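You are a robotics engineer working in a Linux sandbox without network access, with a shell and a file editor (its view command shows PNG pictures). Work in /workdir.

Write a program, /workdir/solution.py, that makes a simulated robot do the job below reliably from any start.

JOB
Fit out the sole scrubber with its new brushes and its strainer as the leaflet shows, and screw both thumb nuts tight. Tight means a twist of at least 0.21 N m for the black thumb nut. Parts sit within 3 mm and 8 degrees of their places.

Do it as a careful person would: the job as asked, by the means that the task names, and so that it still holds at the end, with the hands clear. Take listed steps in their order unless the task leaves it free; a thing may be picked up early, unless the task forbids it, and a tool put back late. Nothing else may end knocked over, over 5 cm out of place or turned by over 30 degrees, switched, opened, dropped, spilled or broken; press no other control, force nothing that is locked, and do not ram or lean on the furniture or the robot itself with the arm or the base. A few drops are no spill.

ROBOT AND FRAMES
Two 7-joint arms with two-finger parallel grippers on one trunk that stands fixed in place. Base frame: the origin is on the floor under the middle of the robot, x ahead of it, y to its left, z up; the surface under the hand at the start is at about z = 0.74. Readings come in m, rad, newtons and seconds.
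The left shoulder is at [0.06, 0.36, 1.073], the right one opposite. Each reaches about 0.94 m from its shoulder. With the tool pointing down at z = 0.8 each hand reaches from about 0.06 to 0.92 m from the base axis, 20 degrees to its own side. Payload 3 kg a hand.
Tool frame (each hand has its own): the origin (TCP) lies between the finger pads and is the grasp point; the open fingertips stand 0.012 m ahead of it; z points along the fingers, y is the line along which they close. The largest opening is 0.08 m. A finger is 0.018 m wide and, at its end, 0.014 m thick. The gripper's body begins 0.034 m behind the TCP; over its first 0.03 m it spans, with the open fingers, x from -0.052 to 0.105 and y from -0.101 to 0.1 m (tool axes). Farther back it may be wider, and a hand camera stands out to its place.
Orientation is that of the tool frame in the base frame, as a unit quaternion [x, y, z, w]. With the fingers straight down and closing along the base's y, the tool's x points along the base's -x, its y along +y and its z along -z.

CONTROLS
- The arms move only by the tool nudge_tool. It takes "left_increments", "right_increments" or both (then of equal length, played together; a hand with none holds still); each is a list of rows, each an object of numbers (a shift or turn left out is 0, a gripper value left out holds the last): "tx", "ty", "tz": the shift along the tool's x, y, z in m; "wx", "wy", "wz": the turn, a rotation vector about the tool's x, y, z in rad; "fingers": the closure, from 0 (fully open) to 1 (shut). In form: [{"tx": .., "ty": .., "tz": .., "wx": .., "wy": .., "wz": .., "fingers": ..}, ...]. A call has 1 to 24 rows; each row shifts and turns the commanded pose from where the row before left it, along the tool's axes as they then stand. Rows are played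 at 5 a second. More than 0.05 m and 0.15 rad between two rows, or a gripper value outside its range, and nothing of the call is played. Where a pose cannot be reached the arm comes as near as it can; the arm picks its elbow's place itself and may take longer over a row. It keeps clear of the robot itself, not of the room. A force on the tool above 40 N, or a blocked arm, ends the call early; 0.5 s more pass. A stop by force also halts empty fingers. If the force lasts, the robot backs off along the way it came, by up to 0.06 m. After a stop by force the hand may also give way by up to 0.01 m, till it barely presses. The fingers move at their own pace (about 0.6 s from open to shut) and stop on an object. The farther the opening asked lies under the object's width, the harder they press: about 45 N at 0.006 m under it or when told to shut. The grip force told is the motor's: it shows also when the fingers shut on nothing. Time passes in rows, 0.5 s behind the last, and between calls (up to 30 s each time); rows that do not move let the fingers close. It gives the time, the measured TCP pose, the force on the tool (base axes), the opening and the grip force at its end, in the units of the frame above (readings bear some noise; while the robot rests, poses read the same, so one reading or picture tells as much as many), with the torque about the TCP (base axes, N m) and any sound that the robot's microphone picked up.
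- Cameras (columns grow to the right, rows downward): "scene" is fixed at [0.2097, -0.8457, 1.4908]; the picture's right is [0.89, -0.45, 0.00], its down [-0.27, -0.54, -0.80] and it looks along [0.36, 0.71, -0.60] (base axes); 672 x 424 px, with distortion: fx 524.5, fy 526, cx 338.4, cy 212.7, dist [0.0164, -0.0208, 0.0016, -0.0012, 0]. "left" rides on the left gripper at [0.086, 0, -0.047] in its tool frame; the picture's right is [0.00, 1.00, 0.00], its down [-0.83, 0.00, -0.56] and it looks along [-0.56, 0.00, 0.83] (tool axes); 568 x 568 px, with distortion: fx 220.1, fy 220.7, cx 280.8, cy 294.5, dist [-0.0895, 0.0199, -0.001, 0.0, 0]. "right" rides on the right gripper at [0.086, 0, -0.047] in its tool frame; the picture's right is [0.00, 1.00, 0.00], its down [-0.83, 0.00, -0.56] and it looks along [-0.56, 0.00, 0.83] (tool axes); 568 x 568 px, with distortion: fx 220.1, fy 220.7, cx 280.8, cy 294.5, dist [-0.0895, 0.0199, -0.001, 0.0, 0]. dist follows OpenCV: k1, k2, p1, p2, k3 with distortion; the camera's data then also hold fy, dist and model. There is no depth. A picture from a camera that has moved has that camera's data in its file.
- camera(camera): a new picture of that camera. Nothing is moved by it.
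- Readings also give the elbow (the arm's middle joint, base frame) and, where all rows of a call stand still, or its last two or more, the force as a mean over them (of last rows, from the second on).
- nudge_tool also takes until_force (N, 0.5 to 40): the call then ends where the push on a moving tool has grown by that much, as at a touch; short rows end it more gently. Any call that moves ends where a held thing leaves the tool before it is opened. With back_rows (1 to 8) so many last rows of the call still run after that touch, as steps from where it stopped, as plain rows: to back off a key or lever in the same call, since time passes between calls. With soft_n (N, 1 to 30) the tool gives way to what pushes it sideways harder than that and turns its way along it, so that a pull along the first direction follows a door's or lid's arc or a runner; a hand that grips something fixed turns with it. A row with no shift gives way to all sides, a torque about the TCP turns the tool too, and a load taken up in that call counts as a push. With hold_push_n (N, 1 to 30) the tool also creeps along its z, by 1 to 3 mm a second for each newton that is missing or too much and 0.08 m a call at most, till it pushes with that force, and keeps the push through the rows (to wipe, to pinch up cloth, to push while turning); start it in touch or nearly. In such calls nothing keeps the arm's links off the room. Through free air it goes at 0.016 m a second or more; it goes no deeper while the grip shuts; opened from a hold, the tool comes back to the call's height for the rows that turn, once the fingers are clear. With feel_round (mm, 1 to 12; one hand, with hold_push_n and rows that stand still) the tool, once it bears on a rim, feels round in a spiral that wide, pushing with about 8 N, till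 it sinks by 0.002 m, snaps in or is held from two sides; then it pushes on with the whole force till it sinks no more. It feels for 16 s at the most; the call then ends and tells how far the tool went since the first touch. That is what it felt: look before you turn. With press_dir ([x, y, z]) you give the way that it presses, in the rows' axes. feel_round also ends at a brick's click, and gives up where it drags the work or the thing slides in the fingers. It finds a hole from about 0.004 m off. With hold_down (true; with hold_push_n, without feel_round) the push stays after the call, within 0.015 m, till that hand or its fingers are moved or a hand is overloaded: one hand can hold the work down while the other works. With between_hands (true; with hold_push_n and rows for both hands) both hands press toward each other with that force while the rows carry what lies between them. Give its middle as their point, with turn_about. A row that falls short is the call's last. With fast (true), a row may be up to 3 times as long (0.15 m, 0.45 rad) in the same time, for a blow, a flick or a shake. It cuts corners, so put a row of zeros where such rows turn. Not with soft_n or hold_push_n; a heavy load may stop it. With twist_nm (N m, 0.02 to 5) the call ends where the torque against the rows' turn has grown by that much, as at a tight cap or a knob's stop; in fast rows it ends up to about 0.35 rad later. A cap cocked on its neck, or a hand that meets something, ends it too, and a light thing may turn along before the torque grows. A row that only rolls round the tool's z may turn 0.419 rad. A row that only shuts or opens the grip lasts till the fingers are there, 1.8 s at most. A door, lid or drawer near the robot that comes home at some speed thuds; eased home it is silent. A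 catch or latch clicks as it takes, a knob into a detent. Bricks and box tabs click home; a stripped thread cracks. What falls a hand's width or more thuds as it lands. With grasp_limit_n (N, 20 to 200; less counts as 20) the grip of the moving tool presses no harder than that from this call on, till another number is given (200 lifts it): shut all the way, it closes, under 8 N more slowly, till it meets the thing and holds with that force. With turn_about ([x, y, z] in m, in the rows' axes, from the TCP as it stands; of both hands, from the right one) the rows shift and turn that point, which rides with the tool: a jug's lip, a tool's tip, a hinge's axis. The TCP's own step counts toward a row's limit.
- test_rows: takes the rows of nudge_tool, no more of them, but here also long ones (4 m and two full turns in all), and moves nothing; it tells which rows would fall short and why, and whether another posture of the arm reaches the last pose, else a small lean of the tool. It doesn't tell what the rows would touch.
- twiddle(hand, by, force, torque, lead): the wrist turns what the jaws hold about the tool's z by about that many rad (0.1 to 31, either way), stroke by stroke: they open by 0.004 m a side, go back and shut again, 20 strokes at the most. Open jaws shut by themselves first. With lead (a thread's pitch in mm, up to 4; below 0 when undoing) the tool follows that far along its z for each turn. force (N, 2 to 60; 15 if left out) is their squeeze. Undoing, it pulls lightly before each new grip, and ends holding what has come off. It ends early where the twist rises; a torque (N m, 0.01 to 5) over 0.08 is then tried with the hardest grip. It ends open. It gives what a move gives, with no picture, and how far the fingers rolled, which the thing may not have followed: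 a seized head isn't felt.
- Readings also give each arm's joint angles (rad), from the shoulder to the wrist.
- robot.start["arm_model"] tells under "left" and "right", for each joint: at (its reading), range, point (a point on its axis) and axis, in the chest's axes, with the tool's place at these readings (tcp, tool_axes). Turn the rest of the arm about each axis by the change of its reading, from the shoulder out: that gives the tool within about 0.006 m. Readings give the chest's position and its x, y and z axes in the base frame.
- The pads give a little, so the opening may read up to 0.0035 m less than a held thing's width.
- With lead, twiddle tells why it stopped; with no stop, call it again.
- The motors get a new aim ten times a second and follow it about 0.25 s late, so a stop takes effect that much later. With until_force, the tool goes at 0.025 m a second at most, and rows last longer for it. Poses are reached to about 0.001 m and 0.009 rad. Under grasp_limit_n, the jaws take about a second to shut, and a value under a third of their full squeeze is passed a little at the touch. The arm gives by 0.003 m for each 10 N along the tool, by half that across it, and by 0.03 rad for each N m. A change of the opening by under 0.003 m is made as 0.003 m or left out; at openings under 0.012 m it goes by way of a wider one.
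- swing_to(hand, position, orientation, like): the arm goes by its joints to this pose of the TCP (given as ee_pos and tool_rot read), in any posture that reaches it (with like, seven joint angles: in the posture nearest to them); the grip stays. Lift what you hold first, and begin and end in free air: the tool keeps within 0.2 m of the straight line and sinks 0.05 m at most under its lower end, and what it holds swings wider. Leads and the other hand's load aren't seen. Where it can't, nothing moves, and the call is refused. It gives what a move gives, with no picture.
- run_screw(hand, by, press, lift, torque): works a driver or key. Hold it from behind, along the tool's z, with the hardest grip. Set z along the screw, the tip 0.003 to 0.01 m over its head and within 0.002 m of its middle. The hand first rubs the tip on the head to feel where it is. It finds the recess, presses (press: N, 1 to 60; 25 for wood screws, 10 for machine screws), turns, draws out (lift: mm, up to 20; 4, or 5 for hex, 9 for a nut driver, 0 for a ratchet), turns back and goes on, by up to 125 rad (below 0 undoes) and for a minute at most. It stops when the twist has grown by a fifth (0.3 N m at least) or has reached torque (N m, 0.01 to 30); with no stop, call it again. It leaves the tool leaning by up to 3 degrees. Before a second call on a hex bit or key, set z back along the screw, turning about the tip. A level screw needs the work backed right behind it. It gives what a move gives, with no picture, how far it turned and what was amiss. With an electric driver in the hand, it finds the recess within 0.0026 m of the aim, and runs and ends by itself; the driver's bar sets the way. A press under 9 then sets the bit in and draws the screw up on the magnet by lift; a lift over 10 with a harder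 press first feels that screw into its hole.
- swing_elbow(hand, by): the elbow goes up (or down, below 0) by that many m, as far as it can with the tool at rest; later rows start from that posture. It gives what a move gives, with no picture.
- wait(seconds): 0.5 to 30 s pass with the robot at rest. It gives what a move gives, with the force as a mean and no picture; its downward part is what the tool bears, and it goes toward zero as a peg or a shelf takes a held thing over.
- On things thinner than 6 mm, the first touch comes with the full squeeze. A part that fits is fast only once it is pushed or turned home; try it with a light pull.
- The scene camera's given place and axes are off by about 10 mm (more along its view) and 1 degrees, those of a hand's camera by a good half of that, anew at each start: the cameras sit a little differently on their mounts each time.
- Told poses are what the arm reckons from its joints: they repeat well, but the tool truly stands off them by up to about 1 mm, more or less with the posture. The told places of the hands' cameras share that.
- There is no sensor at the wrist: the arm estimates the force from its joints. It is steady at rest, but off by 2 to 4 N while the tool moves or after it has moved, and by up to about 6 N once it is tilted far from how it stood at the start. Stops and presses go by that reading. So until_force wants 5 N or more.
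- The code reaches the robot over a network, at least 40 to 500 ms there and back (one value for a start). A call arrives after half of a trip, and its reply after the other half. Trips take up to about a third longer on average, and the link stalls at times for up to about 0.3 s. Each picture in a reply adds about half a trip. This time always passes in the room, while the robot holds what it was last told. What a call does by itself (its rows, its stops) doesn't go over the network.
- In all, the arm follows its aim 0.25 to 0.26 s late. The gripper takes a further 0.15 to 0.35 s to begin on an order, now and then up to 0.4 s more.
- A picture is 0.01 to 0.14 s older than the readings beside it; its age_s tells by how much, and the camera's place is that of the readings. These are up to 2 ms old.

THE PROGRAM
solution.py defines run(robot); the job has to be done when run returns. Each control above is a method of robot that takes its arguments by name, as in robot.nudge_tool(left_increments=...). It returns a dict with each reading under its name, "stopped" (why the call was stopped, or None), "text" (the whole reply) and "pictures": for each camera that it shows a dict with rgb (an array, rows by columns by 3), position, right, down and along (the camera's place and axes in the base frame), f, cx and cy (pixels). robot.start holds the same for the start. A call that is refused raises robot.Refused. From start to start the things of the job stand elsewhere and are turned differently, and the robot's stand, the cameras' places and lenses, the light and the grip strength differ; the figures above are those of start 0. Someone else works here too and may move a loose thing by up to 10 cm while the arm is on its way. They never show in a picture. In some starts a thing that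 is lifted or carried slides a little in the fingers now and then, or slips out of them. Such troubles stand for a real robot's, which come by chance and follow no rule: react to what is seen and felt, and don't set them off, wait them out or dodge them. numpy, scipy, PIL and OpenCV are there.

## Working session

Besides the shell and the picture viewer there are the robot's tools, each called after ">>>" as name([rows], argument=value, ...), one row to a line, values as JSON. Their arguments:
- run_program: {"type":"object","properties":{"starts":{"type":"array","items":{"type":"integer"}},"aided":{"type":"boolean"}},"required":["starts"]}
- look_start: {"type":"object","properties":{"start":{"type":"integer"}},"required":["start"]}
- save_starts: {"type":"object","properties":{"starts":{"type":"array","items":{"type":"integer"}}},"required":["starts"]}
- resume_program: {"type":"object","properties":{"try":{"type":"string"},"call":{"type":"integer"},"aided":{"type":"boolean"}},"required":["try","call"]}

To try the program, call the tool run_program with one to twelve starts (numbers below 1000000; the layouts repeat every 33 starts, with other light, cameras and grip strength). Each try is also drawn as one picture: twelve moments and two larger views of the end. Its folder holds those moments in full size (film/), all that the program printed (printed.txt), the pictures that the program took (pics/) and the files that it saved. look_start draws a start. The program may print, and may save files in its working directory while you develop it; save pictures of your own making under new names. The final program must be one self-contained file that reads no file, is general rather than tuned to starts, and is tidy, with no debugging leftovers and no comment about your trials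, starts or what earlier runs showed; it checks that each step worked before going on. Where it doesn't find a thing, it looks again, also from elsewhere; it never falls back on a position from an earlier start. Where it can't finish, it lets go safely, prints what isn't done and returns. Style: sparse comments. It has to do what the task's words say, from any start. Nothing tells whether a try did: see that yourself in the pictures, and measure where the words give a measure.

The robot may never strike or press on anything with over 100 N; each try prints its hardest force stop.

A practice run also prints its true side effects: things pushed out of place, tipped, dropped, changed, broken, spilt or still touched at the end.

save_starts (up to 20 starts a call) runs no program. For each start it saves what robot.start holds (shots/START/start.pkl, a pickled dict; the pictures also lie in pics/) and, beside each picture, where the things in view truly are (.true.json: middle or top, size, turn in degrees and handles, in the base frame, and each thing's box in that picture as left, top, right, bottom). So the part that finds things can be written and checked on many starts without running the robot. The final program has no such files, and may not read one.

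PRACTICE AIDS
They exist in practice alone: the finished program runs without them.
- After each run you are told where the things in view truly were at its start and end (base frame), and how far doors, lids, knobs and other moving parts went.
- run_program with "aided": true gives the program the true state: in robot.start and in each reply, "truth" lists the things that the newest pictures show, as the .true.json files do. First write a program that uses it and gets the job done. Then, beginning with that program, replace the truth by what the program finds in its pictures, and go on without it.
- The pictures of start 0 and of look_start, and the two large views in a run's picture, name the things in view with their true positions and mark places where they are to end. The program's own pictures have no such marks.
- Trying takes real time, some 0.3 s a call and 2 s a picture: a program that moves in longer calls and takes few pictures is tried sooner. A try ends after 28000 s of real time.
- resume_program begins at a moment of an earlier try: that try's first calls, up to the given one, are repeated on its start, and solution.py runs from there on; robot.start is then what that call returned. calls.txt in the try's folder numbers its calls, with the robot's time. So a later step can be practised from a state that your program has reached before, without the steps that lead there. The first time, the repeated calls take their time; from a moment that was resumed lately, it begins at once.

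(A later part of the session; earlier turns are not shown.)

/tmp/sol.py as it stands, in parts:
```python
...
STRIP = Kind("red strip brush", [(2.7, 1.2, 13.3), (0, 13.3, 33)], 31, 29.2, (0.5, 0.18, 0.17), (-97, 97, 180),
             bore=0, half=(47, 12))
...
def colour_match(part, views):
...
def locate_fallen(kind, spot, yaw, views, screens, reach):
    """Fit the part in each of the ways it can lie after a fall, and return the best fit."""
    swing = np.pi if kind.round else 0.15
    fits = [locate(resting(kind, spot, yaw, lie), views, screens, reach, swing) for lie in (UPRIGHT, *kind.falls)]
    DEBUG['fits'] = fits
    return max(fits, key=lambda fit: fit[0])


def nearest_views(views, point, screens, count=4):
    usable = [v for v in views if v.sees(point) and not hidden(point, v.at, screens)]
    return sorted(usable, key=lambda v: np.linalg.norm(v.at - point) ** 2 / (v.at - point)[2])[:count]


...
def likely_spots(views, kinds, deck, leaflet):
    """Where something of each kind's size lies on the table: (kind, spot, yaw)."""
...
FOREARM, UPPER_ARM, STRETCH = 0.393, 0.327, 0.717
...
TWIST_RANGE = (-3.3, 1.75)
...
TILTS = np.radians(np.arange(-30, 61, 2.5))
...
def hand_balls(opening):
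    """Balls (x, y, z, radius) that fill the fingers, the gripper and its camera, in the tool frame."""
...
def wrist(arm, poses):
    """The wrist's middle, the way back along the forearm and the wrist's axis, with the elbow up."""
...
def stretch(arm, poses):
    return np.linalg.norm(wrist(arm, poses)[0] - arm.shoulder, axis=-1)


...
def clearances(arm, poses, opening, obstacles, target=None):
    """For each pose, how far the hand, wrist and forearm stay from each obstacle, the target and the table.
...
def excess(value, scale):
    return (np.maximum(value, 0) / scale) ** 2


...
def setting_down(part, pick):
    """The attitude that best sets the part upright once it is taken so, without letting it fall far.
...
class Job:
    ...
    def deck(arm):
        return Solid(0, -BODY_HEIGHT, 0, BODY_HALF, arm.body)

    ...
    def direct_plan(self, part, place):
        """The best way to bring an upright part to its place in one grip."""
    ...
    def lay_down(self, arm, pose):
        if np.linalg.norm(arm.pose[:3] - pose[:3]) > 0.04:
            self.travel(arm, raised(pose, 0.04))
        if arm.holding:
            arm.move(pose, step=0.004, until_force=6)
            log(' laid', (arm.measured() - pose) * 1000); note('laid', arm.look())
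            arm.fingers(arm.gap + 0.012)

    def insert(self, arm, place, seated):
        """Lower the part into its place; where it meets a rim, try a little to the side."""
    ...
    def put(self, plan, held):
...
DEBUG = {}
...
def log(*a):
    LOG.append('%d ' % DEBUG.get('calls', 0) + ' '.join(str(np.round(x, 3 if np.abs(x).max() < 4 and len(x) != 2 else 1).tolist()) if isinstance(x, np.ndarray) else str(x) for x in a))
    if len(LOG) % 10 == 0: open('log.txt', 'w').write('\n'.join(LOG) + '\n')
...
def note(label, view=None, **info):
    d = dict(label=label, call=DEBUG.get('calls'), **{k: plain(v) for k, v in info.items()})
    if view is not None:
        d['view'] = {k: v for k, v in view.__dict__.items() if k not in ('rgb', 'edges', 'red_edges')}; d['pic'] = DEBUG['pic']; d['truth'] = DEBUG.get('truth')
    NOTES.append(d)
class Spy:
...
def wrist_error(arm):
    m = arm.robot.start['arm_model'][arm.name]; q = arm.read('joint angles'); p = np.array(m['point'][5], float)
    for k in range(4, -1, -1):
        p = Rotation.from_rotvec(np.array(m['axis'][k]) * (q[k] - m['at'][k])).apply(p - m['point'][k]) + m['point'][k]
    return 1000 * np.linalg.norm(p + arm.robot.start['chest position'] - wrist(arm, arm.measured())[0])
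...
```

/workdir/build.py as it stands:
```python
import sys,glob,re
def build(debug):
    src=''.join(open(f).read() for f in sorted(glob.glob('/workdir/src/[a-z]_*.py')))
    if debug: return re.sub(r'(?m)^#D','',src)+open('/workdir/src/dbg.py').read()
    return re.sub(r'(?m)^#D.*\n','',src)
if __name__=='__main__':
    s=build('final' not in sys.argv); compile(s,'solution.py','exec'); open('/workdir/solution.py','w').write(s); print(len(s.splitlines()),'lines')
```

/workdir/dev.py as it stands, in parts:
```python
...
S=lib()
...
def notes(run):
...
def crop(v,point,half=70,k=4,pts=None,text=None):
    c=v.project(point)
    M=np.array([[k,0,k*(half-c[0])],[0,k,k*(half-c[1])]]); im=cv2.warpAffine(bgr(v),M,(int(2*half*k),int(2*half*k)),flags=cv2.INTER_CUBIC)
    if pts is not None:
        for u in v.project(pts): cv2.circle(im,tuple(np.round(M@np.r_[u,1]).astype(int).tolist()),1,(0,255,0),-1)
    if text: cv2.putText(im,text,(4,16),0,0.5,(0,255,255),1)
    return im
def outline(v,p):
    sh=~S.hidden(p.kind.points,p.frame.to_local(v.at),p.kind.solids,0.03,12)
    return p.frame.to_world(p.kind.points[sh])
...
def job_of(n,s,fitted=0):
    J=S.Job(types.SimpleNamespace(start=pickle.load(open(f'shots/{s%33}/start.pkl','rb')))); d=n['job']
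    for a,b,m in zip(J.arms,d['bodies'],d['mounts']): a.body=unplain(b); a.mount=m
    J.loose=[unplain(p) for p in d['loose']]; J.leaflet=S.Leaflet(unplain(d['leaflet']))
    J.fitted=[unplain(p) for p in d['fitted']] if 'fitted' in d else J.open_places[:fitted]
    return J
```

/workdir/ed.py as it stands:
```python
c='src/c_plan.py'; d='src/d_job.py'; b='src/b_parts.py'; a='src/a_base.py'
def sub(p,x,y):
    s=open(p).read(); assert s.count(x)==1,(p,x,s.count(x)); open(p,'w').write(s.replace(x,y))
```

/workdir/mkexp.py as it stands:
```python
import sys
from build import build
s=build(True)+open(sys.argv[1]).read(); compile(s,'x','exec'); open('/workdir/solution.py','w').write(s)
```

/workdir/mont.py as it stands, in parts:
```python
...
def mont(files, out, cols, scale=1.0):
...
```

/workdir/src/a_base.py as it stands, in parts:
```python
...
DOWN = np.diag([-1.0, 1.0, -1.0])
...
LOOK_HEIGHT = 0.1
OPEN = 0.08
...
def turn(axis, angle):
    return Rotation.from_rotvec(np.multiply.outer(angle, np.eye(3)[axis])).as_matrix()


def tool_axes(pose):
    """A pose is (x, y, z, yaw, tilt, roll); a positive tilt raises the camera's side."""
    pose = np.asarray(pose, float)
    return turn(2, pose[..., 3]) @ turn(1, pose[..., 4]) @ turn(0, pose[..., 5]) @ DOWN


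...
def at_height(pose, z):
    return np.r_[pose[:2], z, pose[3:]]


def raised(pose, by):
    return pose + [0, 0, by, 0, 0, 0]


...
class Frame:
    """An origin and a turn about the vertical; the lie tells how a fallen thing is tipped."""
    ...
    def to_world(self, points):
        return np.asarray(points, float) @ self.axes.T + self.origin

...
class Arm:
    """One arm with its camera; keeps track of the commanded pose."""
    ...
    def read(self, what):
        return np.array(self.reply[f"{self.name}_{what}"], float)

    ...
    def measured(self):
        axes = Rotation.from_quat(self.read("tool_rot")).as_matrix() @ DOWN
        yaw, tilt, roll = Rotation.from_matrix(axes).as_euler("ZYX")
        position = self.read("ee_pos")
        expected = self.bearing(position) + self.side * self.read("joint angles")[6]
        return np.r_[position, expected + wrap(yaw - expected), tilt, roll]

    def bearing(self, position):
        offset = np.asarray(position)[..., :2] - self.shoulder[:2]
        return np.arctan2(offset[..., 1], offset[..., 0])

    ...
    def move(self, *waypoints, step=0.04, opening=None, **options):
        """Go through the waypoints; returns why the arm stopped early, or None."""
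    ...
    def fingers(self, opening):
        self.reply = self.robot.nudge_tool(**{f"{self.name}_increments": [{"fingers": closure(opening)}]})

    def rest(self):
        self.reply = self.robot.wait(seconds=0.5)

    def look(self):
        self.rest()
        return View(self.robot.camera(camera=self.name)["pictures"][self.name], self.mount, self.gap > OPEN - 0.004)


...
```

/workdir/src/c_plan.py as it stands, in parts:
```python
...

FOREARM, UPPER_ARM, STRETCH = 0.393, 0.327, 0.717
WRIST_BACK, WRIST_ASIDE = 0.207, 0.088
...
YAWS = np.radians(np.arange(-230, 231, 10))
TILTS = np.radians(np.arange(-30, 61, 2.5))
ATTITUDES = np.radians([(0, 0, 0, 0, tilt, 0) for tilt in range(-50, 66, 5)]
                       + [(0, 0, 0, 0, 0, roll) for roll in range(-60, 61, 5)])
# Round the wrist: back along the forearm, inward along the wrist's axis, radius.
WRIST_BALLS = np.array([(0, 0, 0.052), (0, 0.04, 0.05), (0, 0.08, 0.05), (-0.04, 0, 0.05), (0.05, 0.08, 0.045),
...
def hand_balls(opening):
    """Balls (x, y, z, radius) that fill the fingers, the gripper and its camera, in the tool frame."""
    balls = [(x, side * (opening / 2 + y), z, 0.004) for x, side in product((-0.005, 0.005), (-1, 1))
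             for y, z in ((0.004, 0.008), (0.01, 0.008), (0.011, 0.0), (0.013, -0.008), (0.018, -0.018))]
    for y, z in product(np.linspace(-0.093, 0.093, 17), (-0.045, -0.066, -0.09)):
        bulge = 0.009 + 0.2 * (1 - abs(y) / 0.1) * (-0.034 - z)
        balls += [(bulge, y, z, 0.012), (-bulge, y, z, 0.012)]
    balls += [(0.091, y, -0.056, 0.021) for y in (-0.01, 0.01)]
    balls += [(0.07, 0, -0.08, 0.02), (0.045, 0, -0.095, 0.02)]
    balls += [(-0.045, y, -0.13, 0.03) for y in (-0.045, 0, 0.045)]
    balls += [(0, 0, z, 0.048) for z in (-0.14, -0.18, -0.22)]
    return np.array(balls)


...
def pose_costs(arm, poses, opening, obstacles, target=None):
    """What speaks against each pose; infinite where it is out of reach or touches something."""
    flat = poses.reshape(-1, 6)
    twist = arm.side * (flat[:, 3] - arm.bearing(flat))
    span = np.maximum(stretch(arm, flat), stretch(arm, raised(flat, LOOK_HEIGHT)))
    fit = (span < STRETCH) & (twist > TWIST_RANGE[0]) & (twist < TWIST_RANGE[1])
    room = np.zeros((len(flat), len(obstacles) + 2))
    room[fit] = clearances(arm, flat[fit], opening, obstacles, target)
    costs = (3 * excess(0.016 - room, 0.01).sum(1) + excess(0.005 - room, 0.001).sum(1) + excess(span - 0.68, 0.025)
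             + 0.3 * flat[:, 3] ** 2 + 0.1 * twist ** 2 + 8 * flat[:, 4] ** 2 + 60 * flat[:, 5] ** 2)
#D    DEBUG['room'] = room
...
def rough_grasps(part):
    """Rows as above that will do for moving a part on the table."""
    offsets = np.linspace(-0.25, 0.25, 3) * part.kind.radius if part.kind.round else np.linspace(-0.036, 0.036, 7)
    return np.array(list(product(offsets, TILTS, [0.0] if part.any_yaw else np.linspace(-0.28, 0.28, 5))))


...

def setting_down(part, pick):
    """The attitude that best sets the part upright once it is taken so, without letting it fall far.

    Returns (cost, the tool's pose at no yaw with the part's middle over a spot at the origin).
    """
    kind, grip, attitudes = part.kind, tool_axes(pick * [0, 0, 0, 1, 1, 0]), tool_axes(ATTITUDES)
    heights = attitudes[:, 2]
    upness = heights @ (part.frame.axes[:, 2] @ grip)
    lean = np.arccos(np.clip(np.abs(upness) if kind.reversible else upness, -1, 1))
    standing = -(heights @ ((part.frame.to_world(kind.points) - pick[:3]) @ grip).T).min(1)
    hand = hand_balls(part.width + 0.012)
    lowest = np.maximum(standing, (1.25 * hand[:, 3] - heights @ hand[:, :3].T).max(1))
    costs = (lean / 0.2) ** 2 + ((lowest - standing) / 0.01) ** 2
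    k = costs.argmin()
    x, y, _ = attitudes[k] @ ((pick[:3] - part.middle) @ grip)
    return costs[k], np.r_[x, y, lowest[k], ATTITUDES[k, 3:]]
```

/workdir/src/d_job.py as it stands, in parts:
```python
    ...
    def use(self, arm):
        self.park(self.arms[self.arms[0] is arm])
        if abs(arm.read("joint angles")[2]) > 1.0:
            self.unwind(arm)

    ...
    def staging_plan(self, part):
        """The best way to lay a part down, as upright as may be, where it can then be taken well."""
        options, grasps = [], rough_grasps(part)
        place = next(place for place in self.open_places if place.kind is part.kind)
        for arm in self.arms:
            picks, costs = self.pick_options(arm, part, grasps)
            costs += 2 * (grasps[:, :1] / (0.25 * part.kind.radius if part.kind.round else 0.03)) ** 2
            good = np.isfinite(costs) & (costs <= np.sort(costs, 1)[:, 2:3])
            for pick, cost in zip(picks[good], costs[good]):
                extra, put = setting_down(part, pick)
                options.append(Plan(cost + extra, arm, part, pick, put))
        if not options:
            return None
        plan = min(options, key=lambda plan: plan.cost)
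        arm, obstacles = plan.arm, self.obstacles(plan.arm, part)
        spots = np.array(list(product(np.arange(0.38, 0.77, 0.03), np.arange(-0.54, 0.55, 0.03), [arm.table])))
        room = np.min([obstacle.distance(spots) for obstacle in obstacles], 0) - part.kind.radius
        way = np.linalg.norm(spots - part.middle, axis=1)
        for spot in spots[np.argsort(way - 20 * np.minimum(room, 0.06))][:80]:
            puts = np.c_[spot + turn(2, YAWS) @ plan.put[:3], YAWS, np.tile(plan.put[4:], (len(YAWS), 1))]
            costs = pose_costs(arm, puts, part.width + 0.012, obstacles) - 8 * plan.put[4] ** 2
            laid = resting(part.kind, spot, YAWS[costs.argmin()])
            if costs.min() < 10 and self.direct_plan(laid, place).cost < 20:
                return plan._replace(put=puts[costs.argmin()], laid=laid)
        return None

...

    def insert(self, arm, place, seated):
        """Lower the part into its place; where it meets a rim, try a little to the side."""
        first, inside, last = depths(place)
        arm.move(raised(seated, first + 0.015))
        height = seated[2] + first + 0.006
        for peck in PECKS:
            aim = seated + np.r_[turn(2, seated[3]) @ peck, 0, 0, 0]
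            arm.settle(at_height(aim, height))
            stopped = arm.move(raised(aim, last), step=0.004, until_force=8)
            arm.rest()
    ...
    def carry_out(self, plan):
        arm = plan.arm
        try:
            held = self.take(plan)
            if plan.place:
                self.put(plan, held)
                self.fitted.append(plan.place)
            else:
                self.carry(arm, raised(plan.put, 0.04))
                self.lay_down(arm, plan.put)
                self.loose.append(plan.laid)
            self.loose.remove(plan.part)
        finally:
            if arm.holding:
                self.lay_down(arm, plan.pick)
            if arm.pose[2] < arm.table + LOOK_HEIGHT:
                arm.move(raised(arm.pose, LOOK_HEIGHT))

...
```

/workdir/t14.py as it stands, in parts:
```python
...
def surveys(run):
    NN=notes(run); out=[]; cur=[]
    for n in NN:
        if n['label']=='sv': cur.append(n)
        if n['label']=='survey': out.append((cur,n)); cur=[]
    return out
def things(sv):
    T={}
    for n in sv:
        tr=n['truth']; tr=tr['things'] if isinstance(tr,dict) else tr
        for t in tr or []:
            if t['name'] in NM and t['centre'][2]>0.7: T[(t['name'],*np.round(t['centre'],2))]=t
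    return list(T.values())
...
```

```bash
cd /workdir && tail -3 runs/011_start15/calls.txt; tail -2 runs/019_start4/calls.txt; grep -h SHORT runs/019_start0/log.txt | head -3 | cut -c1-420; grep -h SHORT runs/019_start15/log.txt | head -3 | cut -c1-420; cat > /tmp/e2.py <<'E'

def run(robot):
    robot = Spy(robot); arm = Arm(robot, 'left'); arm.body = Frame(0.615, 0.05, 0.79, 0)
    arm.move(np.array([0.5, 0.45, 0.98, 0, 0, 0]), opening=0.04)
    H = hand_balls(0.04); base = None
    for x, yaw, tilt, roll in [(0.5, 0, 0, 0)] + [(0.62, 0, t, 0) for t in (-20, -25, -30, -40, -50, -60)] + [(0.62, 0, -25, 15), (0.62, 0, -25, -15)] + [(0.45, 0, t, 0) for t in (40, 50, 55, 60, 65, 70, 80)] + [(0.45, 0, 45, 15), (0.45, 0, 45, -15), (0.45, 0, 55, 10), (0.45, 0, 55, -10), (0.5, 0, 0, 40), (0.5, 0, 0, -40), (0.6, -90, 0, 0), (0.8, -170, 0, 0), (0.8, -170, 40, 0), (0.8, -170, 50, 0), (0.8, -170, 55, 0)]:
        pose = np.r_[x, 0.45, 0.74, np.radians([yaw, tilt, roll])]
        low = -((H[:, :3] @ tool_axes(pose).T)[:, 2] - H[:, 3]).min()
        low = max(low, -clearances(arm, pose[None], 0.04, [])[0, -1])
        arm.move(at_height(pose, 0.93), raised(pose, low + 0.03))
        st = arm.move(raised(pose, low - 0.02), step=0.003, until_force=6); arm.rest()
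        m = arm.measured()
        print(yaw, tilt, roll, 'model %.1f touch %.1f' % (low * 1000, (m[2] - 0.74) * 1000), (st or '')[:18], (m - pose)[4:].round(2), arm.read('joint angles').round(1)[[2, 4, 5]], 'w%.0f' % wrist_error(arm))
        arm.move(at_height(arm.pose, 0.93))
E
python mkexp.py /tmp/e2.py
```

```text
550 1415.6 s wait
551 1416.0 s camera
552 1420.4 s nudge_tool
947 2065.6 s wait
948 2065.9 s camera
142   SHORT [0.275, -0.235, 0.922, 0.172, 0.002, 0.0] [0.274, -0.236, 0.86, 0.175, 0.0, 0.0] ['right hand out of reach, approached as far as the arm can: row 14 (row 14: joint 2, 4 at its end (1 is at the shoulder); short by 0.021 m and 0.0 rad)']
150   SHORT [0.275, -0.236, 0.923, -1.223, -0.006, -0.008] [0.274, -0.236, 0.86, -1.222, 0.0, 0.0] ['right hand out of reach, approached as far as the arm can: row 13 (row 13: joint 2, 4 at its end (1 is at the shoulder); short by 0.021 m and 0.0 rad)']
157   SHORT [0.267, 0.248, 0.96, -0.174, 0.004, -0.0] [0.266, 0.249, 0.86, -0.175, 0.0, 0.0] ['left hand out of reach, approached as far as the arm can: row 13 (row 13: joint 2, 4 at its end (1 is at the shoulder); short by 0.02 m and 0.0 rad)']
283   SHORT [0.398, 0.42, 0.98, 0.114, -0.525, -0.002] [0.392, 0.42, 0.864, 0.0, -0.873, 0.0] ['left hand out of reach, approached as far as the arm can: row 21 (row 21: joint 4 at its end (1 is at the shoulder); short by 0.003 m and 0.105 rad)']
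293   SHORT [0.428, 0.24, 0.986, -0.003, -0.334, -0.003] [0.45, 0.13, 0.99, 0.0, 0.0, 0.0] ['left hand out of reach, approached as far as the arm can: row 9 (row 9: joint 5, 6 at its end (1 is at the shoulder); short by 0.037 m and 0.122 rad)']
```

>>> resume_program(try="011_start15", call=552)

```text
start 15: the program ran to its end; ended at 1653 s after 109 calls; force stops 1, the hardest at 40 N; side effects: none; picture: runs/020_start15/film.png
truly, at the start (base frame, m): splash disc middle [0.624, 0.251, 0.747], turned 8.0 degrees; black brush ring middle [0.481, 0.2, 0.75], turned 29.0 degrees; orange spacer middle [0.746, 0.131, 0.747], turned 74.0 degrees; blue brush ring middle [0.884, 0.404, 0.75], turned 53.0 degrees; orange spacer middle [0.509, 0.113, 0.747], turned -77.0 degrees; white brush ring middle [0.512, 0.312, 0.75], turned 7.0 degrees; clamp flange middle [0.711, 0.348, 0.746], turned 134.0 degrees; red strip brush middle [0.889, 0.494, 0.757], turned 82.0 degrees; splash disc middle [0.497, -0.107, 0.747], turned 63.0 degrees; black brush ring middle [0.859, -0.216, 0.75], turned 21.0 degrees; orange spacer middle [0.759, 0.053, 0.747], turned 160.0 degrees; blue brush ring middle [0.491, -0.273, 0.75], turned 54.0 degrees; orange spacer middle [0.616, -0.154, 0.747], turned -63.0 degrees; white brush ring middle [0.744, -0.198, 0.75], turned 104.0 degrees; clamp flange middle [0.663, -0.283, 0.746], turned 3.0 degrees; red strip brush middle [0.779, -0.068, 0.757], turned -63.0 degrees
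truly, at the end (base frame, m): splash disc middle [0.635, 0.132, 0.797], turned 66.0 degrees; black brush ring middle [0.635, 0.132, 0.814], turned 40.0 degrees; orange spacer middle [0.635, -0.032, 0.865], turned -121.0 degrees; blue brush ring middle [0.635, 0.132, 0.848], turned 55.0 degrees; orange spacer middle [0.635, 0.132, 0.831], turned -80.0 degrees; white brush ring middle [0.635, 0.132, 0.882], turned 8.0 degrees; clamp flange middle [0.635, 0.132, 0.898], turned 135.0 degrees; red strip brush middle [0.635, 0.075, 0.796], turned 90.0 degrees; splash disc middle [0.636, -0.032, 0.797], turned 75.0 degrees; black brush ring middle [0.636, -0.032, 0.814], turned 23.0 degrees; orange spacer middle [0.635, 0.132, 0.865], turned -39.0 degrees; blue brush ring middle [0.636, -0.032, 0.848], turned 77.0 degrees; orange spacer middle [0.636, -0.032, 0.831], turned -101.0 degrees; white brush ring middle [0.635, -0.032, 0.882], turned 126.0 degrees; clamp flange middle [0.635, -0.032, 0.898], turned 25.0 degrees; red strip brush middle [0.634, 0.025, 0.796], turned -90.0 degrees
0 0 0 model 12.0 touch 12.9 stopped in row 12  [-0.  0.] [-0.1  0.1  0.2] w8
0 -20 0 model 13.2 touch 15.2 stopped in row 12  [-0. -0.] [ 0.2  0.4 -0.1] w12
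0 -25 0 model 13.4 touch 15.4 stopped in row 12  [0. 0.] [ 0.3  0.5 -0.3] w2
0 -30 0 model 18.0 touch 15.8 stopped in row 14  [-0. -0.] [ 0.6  0.6 -0.4] w16
0 -40 0 model 36.6 touch 23.8 stopped in row 17  [0. 0.] [-0.7  2.5  0.5] w99
0 -50 0 model 54.7 touch 42.1 stopped in row 17  [-0.  0.] [-0.8  2.7  0.7] w108
0 -60 0 model 71.8 touch 60.7 the arm fell short [-0.  0.] [-0.6  2.9  0.8] w118
0 -25 15 model 20.2 touch 23.1 stopped in row 11  [ 0. -0.] [-0.3  2.2 -0.1] w170
0 -25 -15 model 20.2 touch 22.3 stopped in row 12  [-0.    0.02] [ 0.8  2.4 -0.3] w119
0 40 0 model 13.3 touch 158.6 the arm fell short [-1.01 -0.15] [ 0.7  2.8 -0.6] w156
0 50 0 model 13.0 touch 162.2 the arm fell short [-1.18 -0.14] [ 0.7  2.8 -0.6] w158
0 55 0 model 12.7 touch 165.3 the arm fell short [-1.26 -0.12] [ 0.7  2.8 -0.6] w159
0 60 0 model 12.3 touch 175.7 the arm fell short [-1.35 -0.1 ] [ 0.7  2.8 -0.6] w161
0 65 0 model 15.8 touch 140.7 the arm fell short [-1.32 -0.03] [ 0.5  2.9 -0.6] w171
0 70 0 model 27.8 touch 82.0 the arm fell short [-1.26  0.02] [ 0.3  2.8 -0.6] w175
0 80 0 model 51.7 touch 89.1 the arm fell short [-1.44  0.02] [ 0.3  2.8 -0.6] w175
0 45 15 model 18.5 touch 44.6 the arm fell short [-0.71 -0.14] [ 0.   2.8 -0.6] w176
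0 45 -15 model 18.5 touch 25.4 the arm fell short [-0.67  0.31] [ 0.1  2.9 -0.6] w176
0 55 10 model 15.6 touch 34.0 the arm fell short [-0.85 -0.12] [ 0.1  2.9 -0.6] w176
0 55 -10 model 15.6 touch 30.5 the arm fell short [-0.83  0.21] [ 0.2  2.9 -0.6] w176
0 0 40 model 37.3 touch 29.0 stopped in row 20  [ 0.02 -0.15] [-0.3  2.6 -0.6] w171
0 0 -40 model 37.3 touch 49.9 the arm fell short [-0.03  0.56] [ 0.5  2.9 -0.6] w165
-90 0 0 model 12.0 touch 55.1 the arm fell short [-0.06 -0.12] [ 0.5  2.8 -0.6] w166
-170 0 0 model 12.0 touch 61.9 the arm fell short [-0.08 -0.1 ] [ 0.5  2.9 -0.6] w166
-170 40 0 model 13.3 touch 67.8 the arm fell short [-0.79 -0.09] [ 0.5  2.8 -0.6] w165
-170 50 0 model 15.7 touch 74.1 the arm fell short [-0.97 -0.08] [ 0.5  2.8 -0.6] w166
-170 55 0 model 34.6 touch 81.6 the arm fell short [-1.07 -0.06] [ 0.5  2.9 -0.6] w168
```

```bash
cd /workdir && python - <<'E'
from ed import *
sub(c,"balls += [(0.091, y, -0.056, 0.021) for y in (-0.01, 0.01)]","balls += [(0.091, y, -0.064, 0.016) for y in (-0.015, 0.015)]")
s=open('/tmp/e2.py').read()
s=s.replace("[(0.5, 0, 0, 0)] + [(0.62, 0, t, 0) for t in (-20, -25, -30, -40, -50, -60)] + [(0.62, 0, -25, 15), (0.62, 0, -25, -15)] + [(0.45, 0, t, 0) for t in (40, 50, 55, 60, 65, 70, 80)]","[(0.45, 0, t, 0) for t in (40, 50, 55, 60, 65, 70, 80)]")
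s=s.replace("(0.5, 0, 0, 40), (0.5, 0, 0, -40), (0.6, -90, 0, 0), (0.8, -170, 0, 0), (0.8, -170, 40, 0), (0.8, -170, 50, 0), (0.8, -170, 55, 0)]","(0.6, 0, 0, 15), (0.6, 0, 0, 30), (0.6, 0, 0, 40), (0.6, 0, 0, -40), (0.6, -90, 0, 0), (0.55, -170, -30, 0), (0.5, -170, -60, 0), (0.5, -170, -75, 0), (0.7, -170, 0, 0), (0.88, -170, 30, 0), (0.88, -170, 40, 0), (0.88, -170, 45, 0), (0.88, -170, 50, 0)]")
open('/tmp/e2.py','w').write(s)
E
python mkexp.py /tmp/e2.py
```

```text
(no output)
```

>>> resume_program(try="011_start15", call=552)

```text
start 15: the program ran to its end; ended at 1671 s after 97 calls; force stops 2, the hardest at 40 N; side effects: none; picture: runs/021_start15/film.png
truly, at the start (base frame, m): splash disc middle [0.624, 0.251, 0.747], turned 8.0 degrees; black brush ring middle [0.481, 0.2, 0.75], turned 29.0 degrees; orange spacer middle [0.746, 0.131, 0.747], turned 74.0 degrees; blue brush ring middle [0.884, 0.404, 0.75], turned 53.0 degrees; orange spacer middle [0.509, 0.113, 0.747], turned -77.0 degrees; white brush ring middle [0.512, 0.312, 0.75], turned 7.0 degrees; clamp flange middle [0.711, 0.348, 0.746], turned 134.0 degrees; red strip brush middle [0.889, 0.494, 0.757], turned 82.0 degrees; splash disc middle [0.497, -0.107, 0.747], turned 63.0 degrees; black brush ring middle [0.859, -0.216, 0.75], turned 21.0 degrees; orange spacer middle [0.759, 0.053, 0.747], turned 160.0 degrees; blue brush ring middle [0.491, -0.273, 0.75], turned 54.0 degrees; orange spacer middle [0.616, -0.154, 0.747], turned -63.0 degrees; white brush ring middle [0.744, -0.198, 0.75], turned 104.0 degrees; clamp flange middle [0.663, -0.283, 0.746], turned 3.0 degrees; red strip brush middle [0.779, -0.068, 0.757], turned -63.0 degrees
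truly, at the end (base frame, m): splash disc middle [0.635, 0.132, 0.797], turned 66.0 degrees; black brush ring middle [0.635, 0.132, 0.814], turned 40.0 degrees; orange spacer middle [0.635, -0.032, 0.865], turned -121.0 degrees; blue brush ring middle [0.635, 0.132, 0.848], turned 55.0 degrees; white brush ring middle [0.635, 0.132, 0.882], turned 8.0 degrees; clamp flange middle [0.635, 0.132, 0.898], turned 135.0 degrees; red strip brush middle [0.635, 0.075, 0.796], turned 90.0 degrees; splash disc middle [0.636, -0.032, 0.797], turned 75.0 degrees; black brush ring middle [0.636, -0.032, 0.814], turned 23.0 degrees; blue brush ring middle [0.636, -0.032, 0.848], turned 77.0 degrees; orange spacer middle [0.636, -0.032, 0.831], turned -101.0 degrees; white brush ring middle [0.635, -0.032, 0.882], turned 126.0 degrees; clamp flange middle [0.635, -0.032, 0.898], turned 25.0 degrees; red strip brush middle [0.634, 0.025, 0.796], turned -90.0 degrees; drain strainer middle [0.556, 0.05, 0.794], turned -65.0 degrees; black thumb nut middle [0.635, 0.132, 0.914], turned 3.0 degrees
0 40 0 model 13.3 touch 15.6 stopped in row 12  [0. 0.] [-0.1 -0.1  1.1] w5
0 50 0 model 13.0 touch 15.1 stopped in row 11  [0.   0.01] [-0.1 -0.1  1.3] w5
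0 55 0 model 12.7 touch 17.0 stopped in row 11  [-0. -0.] [-0.1 -0.1  1.4] w5
0 60 0 model 12.3 touch 23.0 stopped in row 8 ( [ 0. -0.] [-0.1 -0.1  1.5] w5
0 65 0 model 15.8 touch 28.8 stopped in row 8 ( [0. 0.] [-0.1 -0.1  1.6] w6
0 70 0 model 27.8 touch 34.0 stopped in row 10  [0.   0.01] [-0.1 -0.1  1.7] w5
0 80 0 model 51.7 touch 43.7 stopped in row 15  [-0.  0.] [-0.1 -0.1  2. ] w5
0 45 15 model 18.5 touch 21.2 stopped in row 11  [ 0.01 -0.01] [-0.1 -0.3  1.2] w5
0 45 -15 model 18.5 touch 21.3 stopped in row 11  [-0.  0.] [-0.1  0.1  1.3] w4
0 55 10 model 15.6 touch 18.9 stopped in row 11  [-0. -0.] [-0.1 -0.2  1.4] w4
0 55 -10 model 15.6 touch 19.3 stopped in row 11  [0.   0.01] [-0.1  0.   1.4] w5
0 0 15 model 19.5 touch 21.1 stopped in row 12  [ 0.   -0.01] [-0.2 -0.4  0.4] w19
0 0 30 model 25.9 touch 28.4 stopped in row 12  [-0.  0.] [-0.2 -0.8  0.6] w20
0 0 40 model 37.3 touch 33.7 stopped in row 13  [0. 0.] [-0.2 -1.   0.7] w19
0 0 -40 model 37.3 touch 34.4 stopped in row 13  [ 0. -0.] [0.1 0.8 1. ] w8
-90 0 0 model 12.0 touch 12.8 stopped in row 12  [-0. -0.] [ 0.1 -0.1  0.4] w7
-170 -30 0 model 13.4 touch 15.5 stopped in row 12  [-0.  0.] [ 0.2 -0.2  1.1] w10
-170 -60 0 model 62.8 touch 59.7 stopped in row 13  [0. 0.] [ 0.2 -0.1  1.7] w10
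-170 -75 0 model 87.3 touch 88.4 stopped in row 12  [-0.01 -0.  ] [ 0.2 -0.1  2.1] w10
-170 0 0 model 12.0 touch 13.1 stopped in row 12  [-0.  0.] [ 0.2 -0.3  0.6] w17
-170 30 0 model 13.4 touch 15.8 stopped in row 11  [ 0. -0.] [ 0.1 -0.4  0.3] w11
-170 40 0 model 13.3 touch 15.8 stopped in row 12  [ 0. -0.] [-0.  -0.5 -0. ] w7
-170 45 0 model 13.2 touch 15.7 stopped in row 12  [-0.  0.] [-0.2 -0.6 -0.1] w21
-170 50 0 model 13.0 touch 15.4 stopped in row 12  [ 0. -0.] [-0.4 -0.6 -0.3] w37
```

```bash
cd /workdir && cat > /tmp/q.py <<'E'
import sys; sys.path.insert(0,'/workdir')
from t14 import *
ims=[]
for run,c0,c1 in (('019_start29',154,300),('019_start4',388,500),('019_start29',583,730),('019_start0',461,600)):
    row=[]
    for n in notes(run):
        if c0<n['call']<c1 and n['label'] in('grip','laid','insp'):
            if n['label']=='insp' and (n.part.middle[0]<0.3 or sum(r[0]=='insp' for r in row[-1:])>=1 and not any(r[0]=='laid' for r in row)): continue
            if n['label']=='insp' and any(r[0]=='laid' for r in row):
                spot=[r[2] for r in row if r[0]=='laid'][0]
                if np.linalg.norm((n.part.middle-spot)[:2])>0.1: continue
            pt=n.part.middle if n['label']=='insp' else n.v.tcp
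            row.append((n['label'],crop(n.v,pt,57,2,None,'%s %d'%(n['label'],n['call'])),pt))
    ims+=([r[1] for r in row]+[np.zeros((10,10,3),np.uint8)]*6)[:6]
mont(ims,'v/a.png',6)
E
python /tmp/q.py; grep -h -B3 -A1 " laid" runs/019_start29/log.txt | grep -E "laid|gap|STAGE" | cut -c1-170
```

```text
219 spacer right 2.7 [0.563, -0.49, 0.758, -0.025, -0.218, 0.0] [0.563, -0.484, 0.754, -0.873, 1.047, 0.0] STAGE
228  gap -1.0 [-0.3, -0.2, 0.981] 32.7
233  laid [-0.4, 0.4, 8.6, 2.9, -0.2, 1.2]
301 spacer right 1.9 [0.574, -0.488, 0.759, -0.439, -0.349, 0.0] [0.564, -0.485, 0.754, -0.873, 1.047, 0.0] STAGE
309  gap -1.0 [0.8, -1.1, -0.41] 33.2
312  laid [0.4, -0.5, 9.0, -0.8, 2.6, 0.2]
642 strainer left 6.8 [0.488, 0.346, 0.76, -3.177, -0.218, 0.0] [0.501, 0.262, 0.753, -1.396, 1.047, 0.0] STAGE
650  gap -1.1 [0.3, 0.3, -0.954] 33.2
654  laid [0.1, 0.4, 9.4, 5.6, 1.7, 6.1]
```

View /workdir/v/a.png

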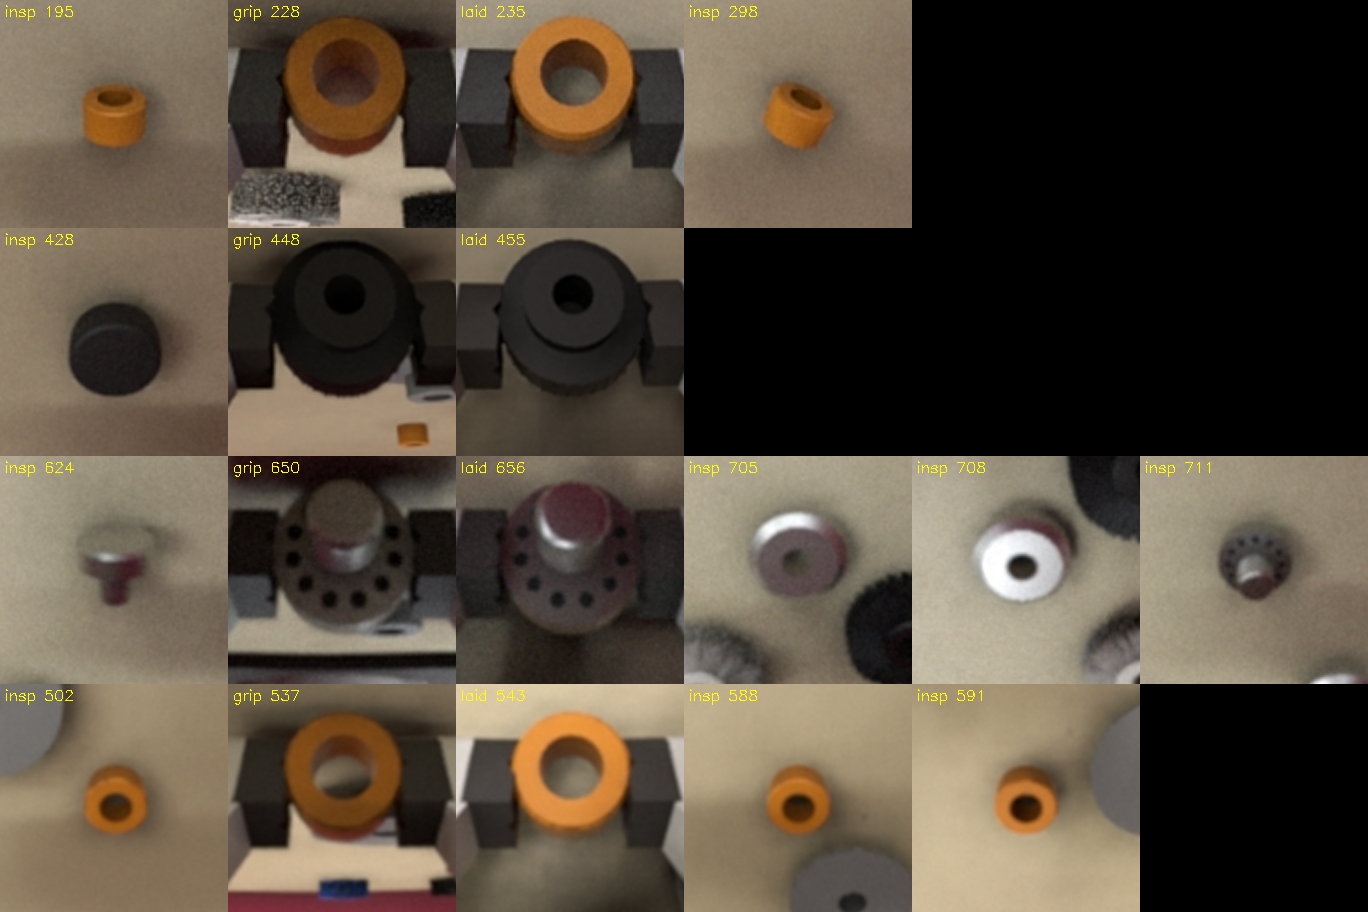

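```bash
cd /workdir && python - <<'E'
from ed import *
sub(c,'''    balls += [(0.07, 0, -0.08, 0.02), (0.045, 0, -0.095, 0.02)]
    balls += [(-0.045, y, -0.13, 0.03) for y in (-0.045, 0, 0.045)]
''','''    balls += [(0.07, 0, -0.08, 0.02), (0.045, 0, -0.095, 0.02)]
    balls += [(-0.043, y, -0.051, 0.011) for y in (-0.01, 0.01)]
    balls += [(-0.045, y, -0.13, 0.03) for y in (-0.045, 0, 0.045)]
''')
sub(c,'''ATTITUDES = np.radians([(0, 0, 0, 0, tilt, 0) for tilt in range(-50, 66, 5)]
                       + [(0, 0, 0, 0, 0, roll) for roll in range(-60, 61, 5)])
''','''SETTING_TILTS = np.radians(np.arange(-75, 76, 2.5))
''')
sub(c,"TILTS = np.radians(np.arange(-30, 61, 2.5))","TILTS = np.radians(np.arange(-35, 56, 2.5))")
sub(c,'''    span = np.maximum(stretch(arm, flat), stretch(arm, raised(flat, LOOK_HEIGHT)))
    fit = (span < STRETCH) & (twist > TWIST_RANGE[0]) & (twist < TWIST_RANGE[1])
''','''    span = np.maximum(stretch(arm, flat), stretch(arm, raised(flat, LOOK_HEIGHT)))
    middle, back, _ = wrist(arm, flat)
    bend = (np.cross(tool_axes(flat)[:, 2], back) * turn(2, arm.bearing(flat))[..., 1]).sum(1)
    fit = ((span < STRETCH) & (np.linalg.norm((middle - arm.shoulder)[:, :2], axis=1) > FOLDED) & (bend > -0.2)
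           & (twist > TWIST_RANGE[0]) & (twist < TWIST_RANGE[1]))
''')
sub(c,"FOREARM, UPPER_ARM, STRETCH = 0.393, 0.327, 0.717","FOREARM, UPPER_ARM, STRETCH, FOLDED = 0.393, 0.327, 0.717, 0.215")
sub(c,"             + 0.3 * flat[:, 3] ** 2 + 0.1 * twist ** 2 + 8 * flat[:, 4] ** 2 + 60 * flat[:, 5] ** 2)","             + excess(0.1 - bend, 0.15) + 0.1 * twist ** 2 + flat[:, 3:] ** 2 @ [0.3, 8, 60])")
sub(c,'''    offsets = np.linspace(-0.25, 0.25, 3) * part.kind.radius if part.kind.round else np.linspace(-0.036, 0.036, 7)
    return np.array(list(product(offsets, TILTS, [0.0] if part.any_yaw else np.linspace(-0.28, 0.28, 5))))
''','''    reach = 0.036 if part.kind is STRIP else 0.007 if part.on_side else part.kind.radius / 4
    offsets = np.linspace(-reach, reach, 3 if part.kind.round else 7)
    return np.array(list(product(offsets, TILTS, [0.0] if part.any_yaw else np.linspace(-0.28, 0.28, 5))))
''')
s=open(c).read(); i=s.index('def setting_down')
s=s[:i]+'''def setting_down(part, pick):
    """The tilt that best sets the part upright once it is taken so, without letting it fall far.

    Returns (cost, the tool's pose at no yaw with the part's middle over a spot at the origin).
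    """
    kind, grip = part.kind, tool_axes(pick * [0, 0, 0, 1, 1, 0])
    tilts = SETTING_TILTS if kind.round and not part.upright else pick[4:5]
    attitudes = turn(1, tilts) @ DOWN
    heights = attitudes[:, 2]
    upness = heights @ (part.frame.axes[:, 2] @ grip)
    lean = np.arccos(np.clip(np.abs(upness) if kind.reversible else upness, -1, 1))
    standing = -(heights @ ((part.frame.to_world(kind.points) - pick[:3]) @ grip).T).min(1)
    hand = hand_balls(OPEN)
    lowest = np.maximum(standing, (hand[:, 3] + 0.002 - heights @ hand[:, :3].T).max(1))
    costs = (lean / 0.15) ** 2 * kind.round + (lowest - standing) / 0.0015
    k = costs.argmin()
    x, y, _ = attitudes[k] @ ((pick[:3] - part.middle) @ grip)
    return costs[k], np.array([x, y, lowest[k], 0, tilts[k], 0])
'''
open(c,'w').write(s)
sub(d,"costs += 2 * (grasps[:, :1] / (0.25 * part.kind.radius if part.kind.round else 0.03)) ** 2","costs += (grasps[:, :1] / grasps[:, 0].max()) ** 2")
sub(d,"if costs.min() < 10 and self.direct_plan(laid, place).cost < 20:","if costs.min() < 25 and self.direct_plan(laid, place).cost < 20:")
sub(d,'''        if abs(arm.read("joint angles")[2]) > 1.0:
''','''        if (np.abs(arm.read("joint angles")[[2, 4]]) > [1.0, 1.8]).any():
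''')
sub(d,'''    def insert(self, arm, place, seated):''','''    def topple(self, plan):
        """Tip a fallen strip that was just laid down towards its block, with a fingertip on its upper edge."""
        arm, part = plan.arm, plan.part
        side = -1 if part.frame.axes[:, 2] @ tool_axes(plan.pick)[:, 1] > 0 else 1
        way = np.r_[side * tool_axes(plan.put)[:, 1], 0, 0, 0]
        pose = np.r_[plan.laid.middle[:2], arm.table + 0.06, plan.put[3], 0, 0] + (part.width / 2 + 0.01) * way
        arm.move(at_height(arm.pose, pose[2]), pose)
        arm.fingers(0)
        if arm.move(raised(pose, -0.028), step=0.002, until_force=5):
#D            log(' topple', (arm.pose - pose) * 1000)
            arm.move(arm.pose + 0.036 * way, step=0.002, hold_push_n=5)
#D            log(' toppled', (arm.pose - pose) * 1000); note('toppled', arm.look())

    def insert(self, arm, place, seated):''')
sub(d,'''                self.lay_down(arm, plan.put)
                self.loose.append(plan.laid)
''','''                self.lay_down(arm, plan.put)
                if plan.part.kind is STRIP and not plan.part.upright:
                    self.topple(plan)
                self.loose.append(plan.laid)
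''')
E
cat > /tmp/q.py <<'E'
import sys; sys.path.insert(0,'/workdir')
from t14 import *
ims=[]
for run,c0,k,xy in (('019_start15',431,S.SPACER,(0.327,-0.242)),('019_start4',325,S.FLANGE,(0.417,0.519)),('019_start29',459,S.FLANGE,(0.591,0.298)),('019_start29',656,S.STRAINER,(0.501,0.262))):
    sv,n=[x for x in surveys(run) if x[1]['call']>c0][0]; J=job_of(n,int(run.split('start')[1])); deck=J.deck(J.arms[1]); V=[m.v for m in sv]
    sp=[s for kk,s,y in S.likely_spots(V,[k],deck,J.leaflet) if np.hypot(*(s[:2]-xy))<0.03]
    spot=np.r_[xy,0.74]; near=S.nearest_views(V,spot+0.012*S.UP,[deck]); S.locate_fallen(k,sp[0] if sp else spot,0,near,[deck],0.016)
    print(run,k.name,sp,len(near),[(lean(p),round(float(s),2),round(float(S.colour_match(p,near)),2)) for s,p in S.DEBUG['fits']],[t.get('tilt') for t in things(sv) if np.hypot(*(spot-t['centre'])[:2])<0.02])
    I=[m for m in notes(run) if m['label']=='insp' and sv[-1]['call']<m['call']<=n['call'] and np.hypot(*(m.part.middle[:2]-xy))<0.03]
    b=max(S.DEBUG['fits'],key=lambda f:f[0])[1]
    row=[crop(v,spot+0.012*S.UP,28,4,outline(v,b)[::3]) for v in near]
    row+=[np.zeros((9,9,3),np.uint8)]*(4-len(row))
    if I:
        s,b=S.locate_fallen(k,spot,0,[m.v for m in I],[deck],0.012); print('   close',[(lean(p),round(float(s),2),round(float(S.colour_match(p,[m.v for m in I])),2)) for s,p in S.DEBUG['fits']])
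        row+=[crop(m.v,spot+0.012*S.UP,37,3,outline(m.v,b)[::2]) for m in I]
    ims+=(row+[np.zeros((9,9,3),np.uint8)]*2)[:6]
mont(ims,'v/a.png',6)
E
python /tmp/q.py
```

```text
019_start15 spacer [array([ 0.331, -0.243,  0.74 ])] 3 [(0, 0.14, 0.54), (90, 0.2, 0.5)] [90]
019_start4 clamp flange [array([0.433, 0.525, 0.74 ])] 2 [(0, 0.15, 0.96), (90, 0.29, 0.97), (180, 0.17, 0.97)] [90]
019_start29 clamp flange [] 4 [(0, 0.42, 0.98), (90, 0.22, 0.98), (180, 0.3, 0.97)] [0]
019_start29 strainer [array([0.511, 0.258, 0.74 ])] 4 [(0, 0.45, 0.97), (90, 0.14, 0.99), (115, 0.2, 0.99), (180, 0.18, 0.93)] []
   close [(0, 0.38, 0.98), (90, 0.15, 1.0), (115, 0.24, 0.99), (180, 0.24, 0.93)]
```

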